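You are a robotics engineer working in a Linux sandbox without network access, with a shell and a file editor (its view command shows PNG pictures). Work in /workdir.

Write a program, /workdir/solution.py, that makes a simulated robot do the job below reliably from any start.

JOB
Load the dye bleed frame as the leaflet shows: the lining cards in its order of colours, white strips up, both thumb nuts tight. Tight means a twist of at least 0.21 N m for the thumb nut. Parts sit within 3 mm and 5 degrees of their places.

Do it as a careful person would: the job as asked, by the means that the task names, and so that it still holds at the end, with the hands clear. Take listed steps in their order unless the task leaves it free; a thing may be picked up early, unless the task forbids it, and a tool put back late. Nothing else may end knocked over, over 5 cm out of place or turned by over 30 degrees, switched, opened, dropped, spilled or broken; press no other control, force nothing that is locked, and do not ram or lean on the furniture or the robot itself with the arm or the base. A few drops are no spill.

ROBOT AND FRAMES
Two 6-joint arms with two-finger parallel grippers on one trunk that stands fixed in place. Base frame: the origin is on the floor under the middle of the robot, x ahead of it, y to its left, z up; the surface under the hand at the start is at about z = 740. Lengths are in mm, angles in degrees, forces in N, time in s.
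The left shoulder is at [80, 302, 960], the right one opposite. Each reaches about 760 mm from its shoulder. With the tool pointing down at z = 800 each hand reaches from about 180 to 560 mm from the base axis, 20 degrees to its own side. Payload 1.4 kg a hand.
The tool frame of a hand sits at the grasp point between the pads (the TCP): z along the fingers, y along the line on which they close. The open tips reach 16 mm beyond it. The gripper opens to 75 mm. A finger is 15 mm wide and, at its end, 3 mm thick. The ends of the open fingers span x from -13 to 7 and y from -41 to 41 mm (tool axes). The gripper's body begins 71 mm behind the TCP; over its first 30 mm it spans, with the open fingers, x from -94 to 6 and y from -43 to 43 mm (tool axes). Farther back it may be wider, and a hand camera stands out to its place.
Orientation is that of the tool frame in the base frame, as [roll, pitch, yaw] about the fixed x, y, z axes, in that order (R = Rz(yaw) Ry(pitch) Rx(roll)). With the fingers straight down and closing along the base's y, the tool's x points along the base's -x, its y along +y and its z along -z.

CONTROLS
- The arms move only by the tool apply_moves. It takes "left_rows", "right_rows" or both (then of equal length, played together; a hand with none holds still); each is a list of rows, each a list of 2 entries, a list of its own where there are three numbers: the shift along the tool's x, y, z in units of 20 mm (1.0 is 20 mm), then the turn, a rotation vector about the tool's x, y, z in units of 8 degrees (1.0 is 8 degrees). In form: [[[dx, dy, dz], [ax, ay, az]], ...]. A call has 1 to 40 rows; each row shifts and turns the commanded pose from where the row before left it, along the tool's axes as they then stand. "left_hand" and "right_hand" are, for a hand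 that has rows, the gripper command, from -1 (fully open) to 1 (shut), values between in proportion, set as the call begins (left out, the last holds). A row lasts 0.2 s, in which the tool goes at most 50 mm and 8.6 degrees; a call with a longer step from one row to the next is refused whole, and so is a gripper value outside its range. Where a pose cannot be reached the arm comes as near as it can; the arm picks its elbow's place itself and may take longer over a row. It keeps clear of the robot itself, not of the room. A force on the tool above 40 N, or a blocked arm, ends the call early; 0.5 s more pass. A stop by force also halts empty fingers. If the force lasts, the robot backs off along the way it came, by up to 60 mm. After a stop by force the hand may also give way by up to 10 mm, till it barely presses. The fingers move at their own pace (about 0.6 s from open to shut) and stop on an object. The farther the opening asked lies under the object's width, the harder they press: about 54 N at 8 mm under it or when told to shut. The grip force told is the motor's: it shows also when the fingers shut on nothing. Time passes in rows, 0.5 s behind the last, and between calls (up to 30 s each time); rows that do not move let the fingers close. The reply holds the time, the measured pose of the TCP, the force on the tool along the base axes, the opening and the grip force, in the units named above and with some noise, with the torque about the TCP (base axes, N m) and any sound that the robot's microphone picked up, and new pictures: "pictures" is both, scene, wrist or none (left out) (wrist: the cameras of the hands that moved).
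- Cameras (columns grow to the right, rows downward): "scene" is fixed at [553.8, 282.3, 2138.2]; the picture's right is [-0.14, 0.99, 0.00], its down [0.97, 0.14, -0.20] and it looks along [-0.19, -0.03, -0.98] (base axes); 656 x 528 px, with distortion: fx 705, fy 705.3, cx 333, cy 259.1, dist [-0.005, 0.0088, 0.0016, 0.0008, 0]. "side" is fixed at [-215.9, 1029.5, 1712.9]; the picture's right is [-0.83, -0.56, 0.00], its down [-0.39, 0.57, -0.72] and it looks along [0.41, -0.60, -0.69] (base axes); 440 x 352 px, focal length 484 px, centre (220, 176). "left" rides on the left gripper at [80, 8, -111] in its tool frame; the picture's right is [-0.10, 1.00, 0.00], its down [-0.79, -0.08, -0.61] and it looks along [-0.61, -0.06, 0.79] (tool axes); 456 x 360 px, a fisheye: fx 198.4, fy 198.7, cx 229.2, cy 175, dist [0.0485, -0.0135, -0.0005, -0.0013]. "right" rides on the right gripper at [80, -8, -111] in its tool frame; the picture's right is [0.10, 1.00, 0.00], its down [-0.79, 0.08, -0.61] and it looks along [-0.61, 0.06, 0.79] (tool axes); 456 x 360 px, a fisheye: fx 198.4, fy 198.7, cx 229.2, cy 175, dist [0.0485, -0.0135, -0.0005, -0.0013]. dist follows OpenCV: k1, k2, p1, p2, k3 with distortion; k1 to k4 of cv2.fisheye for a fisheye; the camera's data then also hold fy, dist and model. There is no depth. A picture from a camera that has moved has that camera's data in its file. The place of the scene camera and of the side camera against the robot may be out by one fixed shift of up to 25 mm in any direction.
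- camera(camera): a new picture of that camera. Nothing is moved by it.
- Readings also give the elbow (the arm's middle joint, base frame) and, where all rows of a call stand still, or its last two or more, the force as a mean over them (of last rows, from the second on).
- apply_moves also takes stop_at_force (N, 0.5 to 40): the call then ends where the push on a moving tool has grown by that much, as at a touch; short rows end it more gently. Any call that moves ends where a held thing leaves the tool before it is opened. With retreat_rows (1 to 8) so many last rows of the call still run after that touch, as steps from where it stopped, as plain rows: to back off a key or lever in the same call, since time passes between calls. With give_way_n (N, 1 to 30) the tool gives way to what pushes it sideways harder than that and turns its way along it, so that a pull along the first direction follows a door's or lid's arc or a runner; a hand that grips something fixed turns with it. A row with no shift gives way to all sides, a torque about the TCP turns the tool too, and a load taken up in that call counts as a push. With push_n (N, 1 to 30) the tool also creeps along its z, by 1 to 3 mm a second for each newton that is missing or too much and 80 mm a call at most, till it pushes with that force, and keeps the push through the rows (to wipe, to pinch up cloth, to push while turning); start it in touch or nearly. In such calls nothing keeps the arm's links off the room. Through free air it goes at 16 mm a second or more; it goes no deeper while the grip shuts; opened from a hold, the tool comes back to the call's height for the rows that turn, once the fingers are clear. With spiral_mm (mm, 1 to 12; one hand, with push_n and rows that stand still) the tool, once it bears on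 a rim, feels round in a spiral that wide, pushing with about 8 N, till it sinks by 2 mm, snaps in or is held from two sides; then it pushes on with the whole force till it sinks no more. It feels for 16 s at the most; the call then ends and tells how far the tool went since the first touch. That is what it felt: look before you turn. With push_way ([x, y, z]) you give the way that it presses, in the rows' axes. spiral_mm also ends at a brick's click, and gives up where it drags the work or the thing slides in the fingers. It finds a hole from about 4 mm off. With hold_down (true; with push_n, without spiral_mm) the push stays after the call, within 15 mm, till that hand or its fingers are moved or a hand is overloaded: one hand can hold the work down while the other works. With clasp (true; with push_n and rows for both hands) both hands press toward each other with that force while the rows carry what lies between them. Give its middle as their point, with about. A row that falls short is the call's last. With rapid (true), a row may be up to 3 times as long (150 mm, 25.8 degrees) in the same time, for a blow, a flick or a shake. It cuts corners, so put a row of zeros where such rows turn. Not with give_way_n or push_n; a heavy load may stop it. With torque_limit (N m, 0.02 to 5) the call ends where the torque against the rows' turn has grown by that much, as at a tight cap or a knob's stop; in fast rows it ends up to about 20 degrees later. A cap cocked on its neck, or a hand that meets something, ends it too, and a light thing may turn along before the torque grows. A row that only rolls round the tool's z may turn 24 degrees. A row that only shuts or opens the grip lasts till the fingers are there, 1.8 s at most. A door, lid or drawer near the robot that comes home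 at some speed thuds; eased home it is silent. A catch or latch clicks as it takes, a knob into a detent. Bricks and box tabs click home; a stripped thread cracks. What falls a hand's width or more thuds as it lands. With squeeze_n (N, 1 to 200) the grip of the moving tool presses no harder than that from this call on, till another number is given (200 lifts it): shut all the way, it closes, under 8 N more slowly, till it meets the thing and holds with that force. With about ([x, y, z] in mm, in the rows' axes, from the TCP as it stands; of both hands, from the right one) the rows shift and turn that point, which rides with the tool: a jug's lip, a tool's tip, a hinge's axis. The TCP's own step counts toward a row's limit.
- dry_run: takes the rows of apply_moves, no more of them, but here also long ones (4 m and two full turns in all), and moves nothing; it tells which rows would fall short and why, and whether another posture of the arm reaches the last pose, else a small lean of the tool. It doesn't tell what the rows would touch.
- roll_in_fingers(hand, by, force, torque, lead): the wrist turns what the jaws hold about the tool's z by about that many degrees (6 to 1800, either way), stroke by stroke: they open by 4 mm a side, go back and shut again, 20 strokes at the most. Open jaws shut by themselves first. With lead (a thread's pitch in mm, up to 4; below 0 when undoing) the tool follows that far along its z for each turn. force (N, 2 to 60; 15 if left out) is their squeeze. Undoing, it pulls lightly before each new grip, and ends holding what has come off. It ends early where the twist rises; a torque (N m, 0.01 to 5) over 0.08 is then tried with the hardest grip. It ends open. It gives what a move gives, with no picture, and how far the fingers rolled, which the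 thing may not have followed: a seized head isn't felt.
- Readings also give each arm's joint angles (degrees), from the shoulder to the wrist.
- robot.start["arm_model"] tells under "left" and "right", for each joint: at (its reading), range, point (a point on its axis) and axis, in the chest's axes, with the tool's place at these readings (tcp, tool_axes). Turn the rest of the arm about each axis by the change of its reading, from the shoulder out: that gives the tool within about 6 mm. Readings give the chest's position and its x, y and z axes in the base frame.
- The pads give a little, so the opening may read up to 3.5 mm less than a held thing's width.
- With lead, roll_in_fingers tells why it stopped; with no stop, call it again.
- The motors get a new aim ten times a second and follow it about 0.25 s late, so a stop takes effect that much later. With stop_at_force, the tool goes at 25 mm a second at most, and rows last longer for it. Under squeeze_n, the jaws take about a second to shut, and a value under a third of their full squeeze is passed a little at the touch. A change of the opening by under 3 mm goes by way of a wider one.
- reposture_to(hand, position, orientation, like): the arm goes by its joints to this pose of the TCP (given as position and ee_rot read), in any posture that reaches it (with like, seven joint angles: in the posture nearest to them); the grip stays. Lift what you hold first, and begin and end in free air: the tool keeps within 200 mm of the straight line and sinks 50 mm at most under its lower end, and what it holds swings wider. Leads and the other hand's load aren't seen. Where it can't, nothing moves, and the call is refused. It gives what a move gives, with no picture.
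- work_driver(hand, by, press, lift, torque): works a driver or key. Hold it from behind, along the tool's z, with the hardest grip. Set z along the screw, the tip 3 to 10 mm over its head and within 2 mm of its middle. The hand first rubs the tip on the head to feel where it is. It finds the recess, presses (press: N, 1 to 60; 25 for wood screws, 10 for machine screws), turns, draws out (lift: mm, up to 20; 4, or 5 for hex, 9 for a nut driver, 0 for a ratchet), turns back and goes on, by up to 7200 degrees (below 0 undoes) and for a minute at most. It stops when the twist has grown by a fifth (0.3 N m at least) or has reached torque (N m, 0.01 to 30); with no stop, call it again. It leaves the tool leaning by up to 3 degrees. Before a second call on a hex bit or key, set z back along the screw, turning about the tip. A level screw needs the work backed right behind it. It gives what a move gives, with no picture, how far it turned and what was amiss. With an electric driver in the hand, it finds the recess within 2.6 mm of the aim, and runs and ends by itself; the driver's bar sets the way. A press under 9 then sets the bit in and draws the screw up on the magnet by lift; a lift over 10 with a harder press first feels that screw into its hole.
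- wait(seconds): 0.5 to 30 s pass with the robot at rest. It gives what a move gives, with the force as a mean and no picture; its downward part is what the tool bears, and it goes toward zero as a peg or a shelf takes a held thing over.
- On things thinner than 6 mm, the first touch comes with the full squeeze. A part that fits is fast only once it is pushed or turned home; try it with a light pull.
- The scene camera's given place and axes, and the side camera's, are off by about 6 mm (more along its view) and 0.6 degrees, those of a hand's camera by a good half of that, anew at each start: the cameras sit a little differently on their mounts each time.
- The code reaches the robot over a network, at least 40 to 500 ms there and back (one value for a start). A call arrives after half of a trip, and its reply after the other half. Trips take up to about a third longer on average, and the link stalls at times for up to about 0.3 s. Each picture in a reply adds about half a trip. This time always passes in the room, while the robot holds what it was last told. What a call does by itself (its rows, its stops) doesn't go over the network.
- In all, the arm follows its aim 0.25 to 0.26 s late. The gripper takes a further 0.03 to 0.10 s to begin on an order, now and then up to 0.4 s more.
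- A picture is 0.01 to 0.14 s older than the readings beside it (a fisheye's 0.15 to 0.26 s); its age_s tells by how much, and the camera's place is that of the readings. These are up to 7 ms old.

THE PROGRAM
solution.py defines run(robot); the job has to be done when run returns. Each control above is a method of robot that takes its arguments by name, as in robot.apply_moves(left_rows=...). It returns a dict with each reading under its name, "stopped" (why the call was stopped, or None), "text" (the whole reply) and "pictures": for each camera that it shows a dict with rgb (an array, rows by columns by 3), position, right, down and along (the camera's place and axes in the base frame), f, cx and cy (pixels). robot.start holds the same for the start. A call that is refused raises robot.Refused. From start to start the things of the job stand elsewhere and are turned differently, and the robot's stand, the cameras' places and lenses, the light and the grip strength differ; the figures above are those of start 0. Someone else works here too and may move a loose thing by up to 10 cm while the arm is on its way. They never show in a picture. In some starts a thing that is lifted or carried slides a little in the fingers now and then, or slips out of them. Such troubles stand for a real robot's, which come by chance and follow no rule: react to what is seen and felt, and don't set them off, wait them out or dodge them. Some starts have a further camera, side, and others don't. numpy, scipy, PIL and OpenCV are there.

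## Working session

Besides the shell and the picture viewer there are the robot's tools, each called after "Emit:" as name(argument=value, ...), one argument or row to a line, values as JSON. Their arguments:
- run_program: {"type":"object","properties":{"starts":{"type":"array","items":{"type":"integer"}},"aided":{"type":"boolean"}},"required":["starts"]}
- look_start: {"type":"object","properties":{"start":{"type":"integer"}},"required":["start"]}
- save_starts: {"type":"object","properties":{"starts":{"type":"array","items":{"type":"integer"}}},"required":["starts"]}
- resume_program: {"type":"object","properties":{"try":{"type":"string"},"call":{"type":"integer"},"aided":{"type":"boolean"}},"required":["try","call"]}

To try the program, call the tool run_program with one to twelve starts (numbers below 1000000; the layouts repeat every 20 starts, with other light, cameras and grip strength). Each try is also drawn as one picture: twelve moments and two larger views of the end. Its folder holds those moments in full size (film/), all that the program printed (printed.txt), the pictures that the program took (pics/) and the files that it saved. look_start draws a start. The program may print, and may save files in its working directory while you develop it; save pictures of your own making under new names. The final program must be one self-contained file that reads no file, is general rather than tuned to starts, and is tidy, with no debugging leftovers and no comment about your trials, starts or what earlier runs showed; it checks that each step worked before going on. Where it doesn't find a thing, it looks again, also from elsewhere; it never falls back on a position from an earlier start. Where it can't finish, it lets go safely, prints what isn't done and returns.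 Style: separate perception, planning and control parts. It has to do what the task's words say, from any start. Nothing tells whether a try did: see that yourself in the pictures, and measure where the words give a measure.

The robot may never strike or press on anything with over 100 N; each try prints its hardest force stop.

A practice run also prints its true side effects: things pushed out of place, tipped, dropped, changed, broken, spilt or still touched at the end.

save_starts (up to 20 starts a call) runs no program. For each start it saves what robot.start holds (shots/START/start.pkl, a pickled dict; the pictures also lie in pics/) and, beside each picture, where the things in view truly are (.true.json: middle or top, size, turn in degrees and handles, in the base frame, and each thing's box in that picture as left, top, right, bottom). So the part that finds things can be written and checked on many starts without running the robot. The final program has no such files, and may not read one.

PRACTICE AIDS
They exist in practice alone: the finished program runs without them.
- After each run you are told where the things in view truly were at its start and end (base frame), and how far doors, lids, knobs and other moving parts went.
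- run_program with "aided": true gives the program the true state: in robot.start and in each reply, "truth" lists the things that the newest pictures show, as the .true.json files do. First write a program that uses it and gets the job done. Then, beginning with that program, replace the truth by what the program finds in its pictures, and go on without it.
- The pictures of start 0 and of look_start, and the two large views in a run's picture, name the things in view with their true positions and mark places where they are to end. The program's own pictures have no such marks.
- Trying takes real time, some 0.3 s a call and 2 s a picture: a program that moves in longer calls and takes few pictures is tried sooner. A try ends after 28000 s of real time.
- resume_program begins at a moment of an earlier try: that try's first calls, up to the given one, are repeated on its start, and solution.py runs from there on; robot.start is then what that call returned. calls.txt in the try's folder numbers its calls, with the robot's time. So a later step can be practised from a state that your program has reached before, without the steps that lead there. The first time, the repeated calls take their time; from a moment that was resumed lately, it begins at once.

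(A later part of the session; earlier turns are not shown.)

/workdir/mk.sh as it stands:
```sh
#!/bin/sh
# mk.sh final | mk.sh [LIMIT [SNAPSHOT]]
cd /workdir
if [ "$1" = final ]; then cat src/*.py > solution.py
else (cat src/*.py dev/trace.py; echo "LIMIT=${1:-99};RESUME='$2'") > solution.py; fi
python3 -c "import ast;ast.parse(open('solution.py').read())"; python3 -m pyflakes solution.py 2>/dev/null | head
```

```bash
cd /workdir && cat src/10_geometry.py src/50_planning.py
```

```text
import copy
import functools
import itertools

import cv2
import numpy as np
from scipy.optimize import least_squares, linprog
from scipy.spatial.transform import Rotation

# ======================================================================================
# Geometry. A pose is a 4 x 4 matrix; lengths are in mm and angles in degrees.
# ======================================================================================

BENCH = 740.0
ORIGIN, UP = np.zeros(3), np.array([0.0, 0.0, 1.0])
inv = np.linalg.inv
norm = np.linalg.norm


def shift(x=0.0, y=0.0, z=0.0):
    pose = np.eye(4)
    pose[:3, 3] = x, y, z
    return pose


def turn(x=0.0, y=0.0, z=0.0):
    """The turn by a rotation vector."""
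    pose = np.eye(4)
    pose[:3, :3] = cv2.Rodrigues(np.radians([x, y, z]))[0]
    return pose


def motion(step, pivot=ORIGIN):
    """The pose for six numbers: the shift of the pivot and a rotation vector."""
    return shift(*(pivot + step[:3])) @ turn(*step[3:]) @ shift(*-pivot)


def as_step(pose, pivot=ORIGIN):
    return np.r_[apply(pose, pivot) - pivot, Rotation.from_matrix(pose[:3, :3]).as_rotvec(degrees=True)]


def lying(x, y, yaw=0.0, height=0.0):
    """The pose of a level thing at some height over the bench."""
    return shift(x, y, BENCH + height) @ turn(z=yaw)


def apply(pose, points):
    return np.asarray(points, float) @ pose[:3, :3].T + pose[:3, 3]


def yaw_of(pose):
    return np.degrees(np.arctan2(pose[1, 0], pose[0, 0]))


def tilt_of(pose):
    return np.degrees(np.arccos(np.clip(pose[2, 2], -1, 1)))


def height_of(pose):
    return pose[2, 3] - BENCH


def levelled(pose, height=None):
    return lying(pose[0, 3], pose[1, 3], yaw_of(pose), height_of(pose) if height is None else height)


def wrap(angle, period=360.0):
    return (angle + period / 2) % period - period / 2


def span(radius, step=1.0):
    return step * np.arange(-(radius // step), radius // step + 1)


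def unit(vector):
    return vector / (norm(vector, axis=-1, keepdims=True) + 1e-12)


def pointing(yaw=0.0, lean=0.0, side=0.0):
    """Fingers down, leant about their closing line away from the hand's camera, and tilted sideways."""
    return turn(z=yaw) @ turn(x=side) @ turn(y=-lean) @ np.diag([-1.0, 1.0, -1.0, 1.0])


# ======================================================================================
# Planning: grips, placements, viewpoints and routes that are within reach and clear of things.
# Options are compared by their cost; an option that cannot be done costs infinitely much.
# ======================================================================================

LEAST_MARGIN, LEAST_GAP, TIP_CLEARANCE, ROUTE_GAP = 1.5, 1.0, 2.5, 15.0
FINGERTIP, MOST_LEAN, STANDING_COST, RUN_UP, DRAG_PRESS = 15.7, 50.0, 8.0, 15.0, 17.0
LEAN_COSTS = {lean: (abs(lean - 14) / 22) ** 3 for lean in range(-10, 41, 5)}
PARKED = np.array([-85.0, -5.0, 100.0, 75.0, 90.0, 0.0])
SURROUNDINGS = [([Block(1500, 4000, BENCH - 30, BENCH, x=950), Block(256, 874, 783, 848, x=51)]
                 + [Rod(45, 848, 1020, SHOULDER[0], sign * SHOULDER[1]) for sign in (1, -1)], np.eye(4))]


class Handling:
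    """How a kind of part is gripped: the fingertips' height over its underside, the most that it may
    be tilted sideways while it is put in, the squeeze, how much wider than it the fingers open, and
    the choice of leans and of places along it."""

    def __init__(self, tips, most_tilt=0.0, squeeze=200.0, spare=15.0, leans=None, offsets=(0.0,)):
        self.tips, self.most_tilt, self.squeeze, self.spare = tips, most_tilt, squeeze, spare
        self.leans, self.offsets = leans or LEAN_COSTS, offsets


HANDLING = {PIN: Handling(39.0), PLATE: Handling(-1.5, 10.0), TOP_PLATE: Handling(0.0, 8.0), WASHER: Handling(-2.5),
            NUT: Handling(6.5), RAIL: Handling(2.0),
            PIN_BY_ENDS: Handling(-0.5, leans={-20: 1.5, -10: 1, 0: 0.5, 15: 0.5, 30: 1}, offsets=span(4.5, 1.5)),
            FALLEN_PIN: Handling(-0.5, spare=9.0, leans={-30: 1.5, -15: 1, 0: 0.3, 15: 0, 30: 0.6, 43: 2},
                                 offsets=(-22.0, -18.0, -9.0, 0.0, 9.0, 22.0)),
            **{card: Handling(-3.0, 10.0, squeeze=8.0) for card in CARDS.values()}}


class Gate:
    """A height at which a part's underside passes into something, and its corners that must pass."""

    def __init__(self, height, along=0.0, across=0.0):
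        self.height, self.across = height, across
        self.corners = np.array([(x, y, 0.0) for x in (along, -along) for y in (across, -across)])


class Slot:
    """A part's seat on the base, and the gates on its way there."""

    def __init__(self, kind, place, height, gates):
        self.kind, self.seat, self.gates = kind, shift(*place, height), gates

    def shape(self, deck):
        return self.kind.solids, deck @ self.seat


def assembly(colours):
    """The slots in the order in which the leaflet fills them."""
    slots, height = [Slot(PIN, hole, HOLE_FLOOR, [Gate(DECK)]) for hole in HOLES], DECK
    between_studs, between_pins = Gate(STUD_TOP, STUDS[0][0]), Gate(PIN_TOP, HOLES[0][0], PLATE.width / 2)
    for kind in [layer for colour in colours for layer in (PLATE, CARDS[colour])] + [PLATE]:
        slots.append(Slot(kind, (0, 0), height, [between_studs, between_pins]))
        height += kind.face
    slots.append(Slot(TOP_PLATE, (0, 0), height, [between_studs]))
    for kind, beneath in ((WASHER, TOP_PLATE), (NUT, WASHER)):
        height += beneath.face
        slots += [Slot(kind, stud, height, [Gate(STUD_TOP)]) for stud in STUDS]
    return slots


@functools.lru_cache
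def hand_spheres(opening):
    """The hand as rows (x, y, z, radius) in the tool frame."""
    levels = [-71.0, -49.0, -30.0, -15.6, -7.0, 12.8, FINGERTIP]
    back, front = [-94, -68.6, -42.7, -29.4, -21.5, -5.3, -4.6], [9, 9, 8.7, 8.5, 8.2, 7.5, 5.8]
    thick = [25, 20, 12, 6.3, 5.4, 3, 3]
    finger = []
    for z in np.r_[FINGERTIP:-40:-3.5, -45:-71:-6]:
        xs, ys = (np.linspace(start, end, int((end - start) / (4 if z > -40 else 8)) + 2) for start, end in (
            (np.interp(z, levels, back), np.interp(z, levels, front)), (0.0, np.interp(z, levels, thick))))
        finger += [(x, opening / 2 + y, z, 0) for x in xs for y in ys if x in xs[[0, -1]] or y in ys[[0, -1]]]
    body = [(x, y, -85, 14) for x in range(-84, 0, 16) for y in span(32, 16)]
    wrist = [(WRIST_IN_TOOL[0], 0, z, 38) for z in range(-120, -260, -25)]
    camera = [(x, 0, -122, 14) for x in range(0, 70, 14)] + [(86, 0, -116, 22)]
    return np.vstack([finger, np.multiply(finger, [1, -1, 1, 1]), body, wrist, camera])


def part_spheres(kind):
    body = kind.solids[0]
    if kind.is_round:
        return np.array([(0, 0, z, body.radius) for z in np.linspace(min(body.radius, kind.face / 2), kind.face, 8)])
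    return (grid(*body.high[:2], 7.0).reshape(-1, 3) + body.top / 2 * UP)[:, [0, 1, 2, 2]]


def moved_spheres(pose, spheres):
    return np.c_[apply(pose, spheres[:, :3]), spheres[:, 3]]


def fingertips(opening):
    return np.array([(x, sign * (opening / 2 + 1.5), FINGERTIP) for x in (5.8, -4.6) for sign in (1, -1)])


def opening_for(kind):
    return min(FULL_OPENING, kind.width + HANDLING[kind].spare)


class Obstacles:
    """The solids of some shapes and of the robot's surroundings, in the base frame."""

    def __init__(self, shapes):
        solids = [(solid, pose) for group, pose in SURROUNDINGS + shapes for solid in group if solid.planes is not None]
        corners = [apply(pose, solid.corners()) for solid, pose in solids]
        self.low, self.high = np.array([c.min(axis=0) for c in corners]), np.array([c.max(axis=0) for c in corners])
        self.planes = [(solid.planes * [1, 1, 1, -1]) @ inv(pose) for solid, pose in solids]

    def gap(self, spheres, pose, above=-np.inf, enough=25.0):
        """The least distance from the spheres to the solids that reach above some height."""
        points, radii = apply(pose, spheres[:, :3]).T.copy(), spheres[:, 3]
        low, high = (points - radii).min(axis=1) - enough, (points + radii).max(axis=1) + enough
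        near = np.all((self.low < high) & (self.high > low), axis=1) & (self.high[:, 2] > above)
        return min([enough] + [((planes[:, :3] @ points + planes[:, 3:]).max(axis=0) - radii).min()
                               for planes in itertools.compress(self.planes, near)])


def strain(arm, poses):
    """The cost of working near the ends of the arm's reach."""
    margin = min(joint_margin(arm.calibration.joints(pose)) for pose in poses)
    return 4 / margin if margin > LEAST_MARGIN else np.inf


def tightness(obstacles, tool, openings, doubt=0.0):
    """The cost of bringing the hand near to things, other than those beneath its fingertips."""
    level = apply(tool, fingertips(openings[0]))[:, 2].min() + 0.6
    gap = min(obstacles.gap(hand_spheres(opening), tool, level) for opening in openings) - doubt
    return 5 / gap if gap > LEAST_GAP else np.inf


def cheapest(options, further, patience=np.inf):
    """The best of (cost, option) pairs; `further` gives an option's remaining cost and its plan."""
    best = np.inf, None
    for cost, option in sorted(options, key=lambda pair: pair[0]):
        if cost >= best[0] or patience <= 0:
            break
        more, plan = further(*option)
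        patience -= more < np.inf
        if cost + more < best[0]:
            best = cost + more, plan
    return best


def yaws_for(kind):
    return np.arange(0.0, 360.0, kind.period or 15.0)


def grip_on(kind, lean, offset=0.0, side=0.0):
    """The tool's pose in the frame of a part that it grips."""
    attitude = pointing(0, lean, side)
    higher_tip = apply(attitude, fingertips(kind.width))[:, 2].reshape(2, 2).min(axis=0).max()
    middle = apply(attitude, [1 + 0.07 * lean, 0, FINGERTIP - 3])
    return shift(offset - middle[0], -middle[1], HANDLING[kind].tips - higher_tip) @ attitude


class Grasp:
    """A way to pick a thing up: the turn of its frame, and the tool's pose in the turned frame."""

    def __init__(self, yaw, grip):
        self.yaw, self.grip = yaw, grip

    def tool(self, thing, world):
        """The tool's pose, and by how much it had to be raised to keep the fingertips off the floor."""
        tool = thing.pose @ turn(z=self.yaw) @ self.grip
        tips, floor = self.footing(tool, thing, world)
        rise = max(0.0, np.max(BENCH + floor - tips[:, 2] - np.repeat([0.0, 2.5], 4)))
        return shift(z=rise) @ tool, rise

    @staticmethod
    def footing(tool, thing, world):
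        """The fingertips, shut and open, and the height of the floor beneath them."""
        tips = apply(tool, np.vstack([fingertips(thing.kind.width), fingertips(opening_for(thing.kind))]))
        return tips, floor_under(tips, world.shapes_near(thing), height_of(thing.pose) + 2)


@functools.lru_cache
def grips_for(kind, plain):
    """Rows (cost, grip, the part's pose in the tool frame if the grip had no sideways tilt)."""
    leans, offsets, sides = HANDLING[kind].leans, HANDLING[kind].offsets, [0.0]
    if kind in LAYERS and not plain:
        offsets, sides = span(8, 8), span(12, 2)
    return [(leans[lean] + abs(offset) / 30 + abs(side) / 8 + (side / 7) ** 2,
             grip_on(kind, lean, offset, side), inv(grip_on(kind, lean, offset)))
            for lean, offset, side in itertools.product(leans, offsets, sides)]


def remembered(cost):
    """A function of a pose that is worked out once for each pose."""
    known = functools.lru_cache(None)(lambda numbers: cost(np.reshape(numbers, (4, 4))))
    return lambda pose: known(tuple(pose.ravel()))


def plan_grasp(arm, thing, world, onward=lambda held: 0.0, plain=False, obstacles=None):
    """The best grasp, given the `onward` cost of a part's pose in the tool frame: (cost, grasp)."""
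    kind, obstacles = thing.kind, obstacles or Obstacles(world.shapes(but=thing))

    def further(grasp):
        tool = thing.pose @ turn(z=grasp.yaw) @ grasp.grip
        cost = strain(arm, [tool, shift(z=22) @ tool])
        if cost < np.inf:
            tool, rise = grasp.tool(thing, world)
            overlap = kind.face - HANDLING[kind].tips - rise
            cost += 3 / overlap if overlap > 2.2 else np.inf
            cost += 3 * (rise > 0 and np.ptp(grasp.footing(tool, thing, world)[1]) > 1)
            cost += tightness(obstacles, tool, [kind.width, opening_for(kind)])
        return cost, grasp

    return cheapest([(cost + onward(held), (Grasp(yaw, grip),)) for cost, grip, held in grips_for(kind, plain)
                     for yaw in yaws_for(kind)], further)


class Placement:
    """A way to put a held part in: its attitude on the seat, and the height of its release."""

    def __init__(self, attitude, drop):
        self.attitude, self.drop = attitude, drop


def plan_placement(arm, kind, held, seat, rise, obstacles, most=0.0):
    """The best placement of a part that comes down from `rise` mm above, tilted by so much at most.
    The fingertips stay clear of what is beneath, or they would drag it along as they open."""
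    options = []
    tips = apply(inv(held), fingertips(kind.width) + TIP_CLEARANCE * UP)
    lowest = np.vstack([tips] + [solid.corners() for solid in kind.solids])
    for yaw, side in itertools.product(yaws_for(kind), span(most, 2)):
        attitude = turn(z=yaw) @ turn(x=side)
        tool, drop = seat @ attitude @ inv(held), 0.5 - apply(attitude, lowest)[:, 2].min()
        cost = abs(side) / (most + 1) * 3 + strain(arm, [shift(z=drop) @ tool, shift(z=rise + drop) @ tool])
        options.append((cost, (attitude, tool, drop)))

    def further(attitude, tool, least):
        return cheapest([(0.15 * extra, (least + extra,)) for extra in (0, 2, 4, 6, 8, 11)], lambda drop: (
            tightness(obstacles, shift(z=drop) @ tool, [kind.width + 8]), Placement(attitude, drop)))

    return cheapest(options, further)


def plan_filling(arm, slot, held, world, obstacles):
    seat = world.base.pose @ slot.seat
    return plan_placement(arm, slot.kind, held, seat, slot.gates[0].height + 6 - height_of(seat),
                          obstacles, HANDLING[slot.kind].most_tilt)


def filling_cost(arm, slot, kind, world):
    """The cost of filling a slot with a kind of part, as a function of its pose in the tool frame.
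    A fallen pin that cannot go in as it is held can still be stood on the bench and gripped anew."""
    obstacles = Obstacles(world.shapes())

    def cost(held):
        if kind is not FALLEN_PIN:
            return plan_filling(arm, slot, held, world, obstacles)[0]
        if abs(inv(held)[0, 3]) < 15 or tilt_of(stood_up(held)) < 180 - MOST_LEAN:
            return np.inf
        return min(plan_filling(arm, slot, stood_up(held), world, obstacles)[0], STANDING_COST)

    return remembered(cost)


def distance_from(arm, pose):
    return norm(pose[:2, 3] - arm.shoulder[:2])


def facing(arm, point):
    """The level frame at a point whose x leads away from an arm's shoulder."""
    outward = point - arm.shoulder
    return shift(*point) @ turn(z=np.degrees(np.arctan2(outward[1], outward[0])))


def resting_places(kind, world, carrier, taker, onward, count=25):
    """Free places on the bench or on rails from which `taker` can go on with a part: (cost, (seat,))."""
    obstacles, body = Obstacles(world.shapes()), part_spheres(kind)
    spots = [(shift(*point), np.arange(0.0, 180.0, 180.0 if kind.is_round else 22.5), 1.0)
             for point in (BENCH_MIDDLE + grid(*BENCH_EXTENT, 20.0)).reshape(-1, 3)
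             if depth_within(world.outline, point) > kind.solids[0].reach + 12]
    spots += [(tray.pose @ shift(along, row, RAIL_TOP), [0.0], 0.0) for tray in world.trays for row in TRAY_ROWS
              for along in span(92 - kind.solids[0].reach, 20) if tray.kind is TRAY and kind in LAYERS]
    options, places, core = [], [], np.array([[0, 0, 2, kind.width / 2]])
    for spot_pose, yaws, cost in spots:
        far = np.array([distance_from(arm, spot_pose) for arm in (carrier, taker)])
        if far.max() < 630 and obstacles.gap(core, spot_pose, spot_pose[2, 3] + 1) > 8:
            options += [(cost + np.sum(((far - 360) / 170) ** 4), spot_pose @ turn(z=yaw)) for yaw in yaws]
    for cost, seat in sorted(options, key=lambda option: option[0]):
        room = obstacles.gap(body, seat, seat[2, 3] + 1)
        if room > 8 and len(places) < count:
            cost += 12 / room + plan_grasp(taker, Thing(kind, seat), world, onward, True, obstacles)[0]
            places += [(cost, (seat,))] * bool(cost < np.inf)
    return places


def plan_rest(arm, kind, held, places, obstacles):
    """Where and how to put a held part down: (cost, (seat, placement))."""
    def further(seat):
        cost, placement = plan_placement(arm, kind, held, seat, 15, obstacles)
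        return cost, (seat, placement)

    return cheapest(places, further, patience=6)


class Relay:
    """A way to take a part to one of some places, gripped as a `kind` whose frame is `turned`."""

    def __init__(self, carrier, thing, world, places, kind, turned):
        self.carrier, self.kind, self.pose = carrier, kind, thing.pose @ turned
        self.places = [(cost, (seat @ turned,)) for cost, (seat,) in places]
        obstacles = Obstacles(world.shapes(but=thing))
        self.onward = remembered(lambda held: plan_rest(carrier, kind, held, self.places, obstacles)[0] / 2)
        self.cost = plan_grasp(carrier, Thing(kind, self.pose), world, self.onward, obstacles=obstacles)[0]


def plan_relay(carriers, taker, thing, world, onward):
    """The best way to take a part to where `taker` can pick it up well, or None."""
    ways = [(thing.kind, np.eye(4))] + [(PIN_BY_ENDS, turn(z=90))] * (thing.kind is FALLEN_PIN)
    relays = []
    for carrier in carriers:
        places = resting_places(thing.kind, world, carrier, taker, onward)
        relays += [Relay(carrier, thing, world, places, *way) for way in ways]
    best = min(relays, key=lambda relay: relay.cost)
    return best if best.cost < np.inf else None


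def ways_nearer(arm, thing):
    """Shifts that bring a thing nearer to an arm, the best first."""
    inward = -facing(arm, thing.pose[:3, 3])[:3, 0]
    return [apply(turn(z=angle), length * inward) for length in (70, 50) for angle in (0, 15, -15, 30, -30, 45, -45)]


def plan_slide(arm, tray, ways, world):
    """How to slide a tray by the first of some shifts that has room: (rail, grasp, shift), or None."""
    riders = [tray] + world.lying_on(tray)
    others = Obstacles([shape for shape in world.shapes() if not any(shape[1] is rider.pose for rider in riders)])
    rim = np.insert(tray.kind.solids[0].outline(1000 * UP)[::4, :3], 3, 0, axis=1)
    free = [way for way in ways
            if all(others.gap(rim, shift(*share * way) @ tray.pose, BENCH + 1) > 5 for share in (0.35, 0.7, 1.0))]
    obstacles = Obstacles(world.shapes(but=tray))

    def further(rail):
        cost, grasp = plan_grasp(arm, rail, world, plain=True, obstacles=obstacles)
        if grasp:
            cost += strain(arm, [shift(*free[0]) @ grasp.tool(rail, world)[0]])
        return cost, (rail, grasp, free[0])

    rails = [(np.hypot(along, across / 3) / 40, (Thing(RAIL, tray.pose @ shift(along, across, TRAY_FLOOR)),))
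             for along in span(75, 25) for across in RAILS]
    return cheapest(rails, further)[1] if free else None


def contacts(thing, shapes):
    """Where fingertips can shove a part, as rows (point, way, run-up): behind the middle of a side or,
    without a run-up, on the face of a part that lies flat."""
    rows = [(apply(thing.pose, thing.kind.face * UP), turn(z=yaw)[:3, 0], 0.0)
            for yaw in range(0, 360, 20) if tilt_of(thing.pose) < 8]
    for side in np.vstack([np.eye(3)[:2], -np.eye(3)[:2]]):
        point = apply(thing.pose, side * np.r_[thing.kind.half + RUN_UP, 0])
        point[2] = BENCH + floor_under(point + grid(9, 9, 3).reshape(-1, 3), shapes, height_of(thing.pose) + 2).max()
        rows.append((point, -levelled(thing.pose)[:3, :3] @ side, RUN_UP))
    return rows


def plan_shove(arm, thing, world):
    """How to shove a part to where it can be gripped, or else nearer: the first and the last pose of the
    shut fingers, or None. On the first stretch it may ride up on a tray or take it along."""
    kind, shapes, options = thing.kind, world.shapes(but=thing), []
    obstacles, firm = Obstacles(shapes), Obstacles([shape for shape in shapes if shape[0] is not TRAY.solids])
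    core = part_spheres(kind) * [1, 1, 1, 0]
    least_gap = min(0.0, obstacles.gap(core, thing.pose) - 0.5)
    for (point, way, run_up), tip in itertools.product(contacts(thing, shapes), range(10, 50, 10)):
        first = facing(arm, point) @ turn(y=-tip) @ pointing() @ shift(z=-FINGERTIP)
        press = shift(z=0 if run_up else -DRAG_PRESS)
        cost = tip / 40 + strain(arm, [press @ first, shift(z=15) @ first])
        cost += tightness(obstacles, shift(z=3) @ first, [0.0])
        for length in range(10, 130, 10):
            pose, last = shift(*length * way) @ thing.pose, shift(*(length + run_up) * way) @ first
            in_the_way = firm if run_up and length <= 50 else obstacles
            more = strain(arm, [press @ last]) + tightness(in_the_way, shift(z=3) @ last, [0.0])
            if cost + more == np.inf or in_the_way.gap(core, pose) < least_gap:
                break
            if length >= 30 and depth_within(world.outline, pose[:3, 3]) > 60:
                more += (distance_from(arm, pose) + length / 4) / 25
                options.append((cost + more, (pose, press @ first, press @ last)))

    @remembered
    def outcome(pose):
        shoved = Thing(kind, world.rested(thing, levelled(pose)))
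        is_nearer = distance_from(arm, pose) < distance_from(arm, thing.pose) - 10
        return min(plan_grasp(arm, shoved, world, plain=True, obstacles=obstacles)[0], 20.0 if is_nearer else np.inf)

    return cheapest(options, lambda pose, *tools: (outcome(pose), tools))[1]


def viewpoint(arm, target, yaw, lean, distance, obstacles):
    """Joint angles for a look at a point, tipped outward as far as reach requires; or None."""
    for tip in range(0, 55, 5):
        tool = facing(arm, target) @ turn(y=-tip) @ pointing(yaw, lean) @ shift(-10, 0, -distance)
        joints = arm.calibration.joints(tool)
        if joint_margin(joints) > 2 * LEAST_MARGIN and obstacles.gap(hand_spheres(FULL_OPENING), tool) > 20:
            return joints
    return None


def raised(arm, joints, rise):
    """Joint angles that lift the tool: straight up if it reaches there, else by the shoulder."""
    tool = arm.calibration.tool(joints)
    upright = arm.calibration.joints(shift(z=rise) @ tool)
    if joint_margin(upright) > min(LEAST_MARGIN, joint_margin(joints)) - 1e-3:
        return upright
    return joints + np.eye(6)[1] * rise / arm.calibration.effects(joints, tool[:3, 3])[2, 1]


def plan_route(arm, goal, spheres, obstacles):
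    """Joint angles, one for each row, that lead to the goal at the lowest level that is clear."""
    ends = [arm.joints, goal]
    tools = [arm.calibration.tool(joints) for joints in ends]
    heights = [np.min(apply(tool, spheres[:, :3])[:, 2] - spheres[:, 3]) - BENCH for tool in tools]
    gaps = np.array([obstacles.gap(spheres, tool) for tool in tools])
    best_slack, best = -np.inf, None
    for level in (0, 40, 65, 90, 115, 145, 190, 250):
        first, last = (raised(arm, joints, max(0.0, level - height)) for joints, height in zip(ends, heights))
        path, slack = [], np.inf
        for start, end in ((ends[0], first), (first, last), (last, goal)):
            length = norm((arm.calibration.tool(end) - arm.calibration.tool(start))[:3, 3])
            rows = int(np.ceil(max(length / 28, np.abs(end - start).max() / 5.5) - 0.01))
            path += list(np.linspace(start, end, rows + 1)[1:])
        for joints in path[:-1]:
            tool = arm.calibration.tool(joints)
            wanted = np.min(gaps - 1.5 + 0.15 * norm([(tool - end)[:3, 3] for end in tools], axis=1))
            slack = min(slack, obstacles.gap(spheres, tool) - min(ROUTE_GAP, wanted))
            if slack < best_slack:
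                break
        if slack > best_slack:
            best_slack, best = slack, path or [goal]
        if slack >= 0:
            break
    return best


def plan_stroke(arm, nut, world):
    """The best stroke about a nut with a given pose: (cost, (grip, first turn, last turn))."""
    obstacles, strokes = Obstacles([world.leaflet.shape]), []
    for cost, grip, _ in grips_for(NUT, True):
        tools = [nut @ turn(z=yaw) @ grip for yaw in range(0, 360, 5)]
        costs = 2 * [strain(arm, [tool, shift(z=25) @ tool]) + tightness(obstacles, tool, [opening_for(NUT)], 5)
                     for tool in tools]
        strokes += [(cost + 60 / length + max(costs[last:last + length + 1]), (grip, 5.0 * (last + length), 5.0 * last))
                    for length in range(8, 41, 4) for last in range(len(tools))]
    return min(strokes, key=lambda stroke: stroke[0])
```

```bash
cd /workdir && ./mk.sh 99; rm -rf tmp/src_050; cp -r src tmp/src_050; df -h /workdir | tail -1
```

```text
/dev/vda        252G   30G   52G  36% /
```

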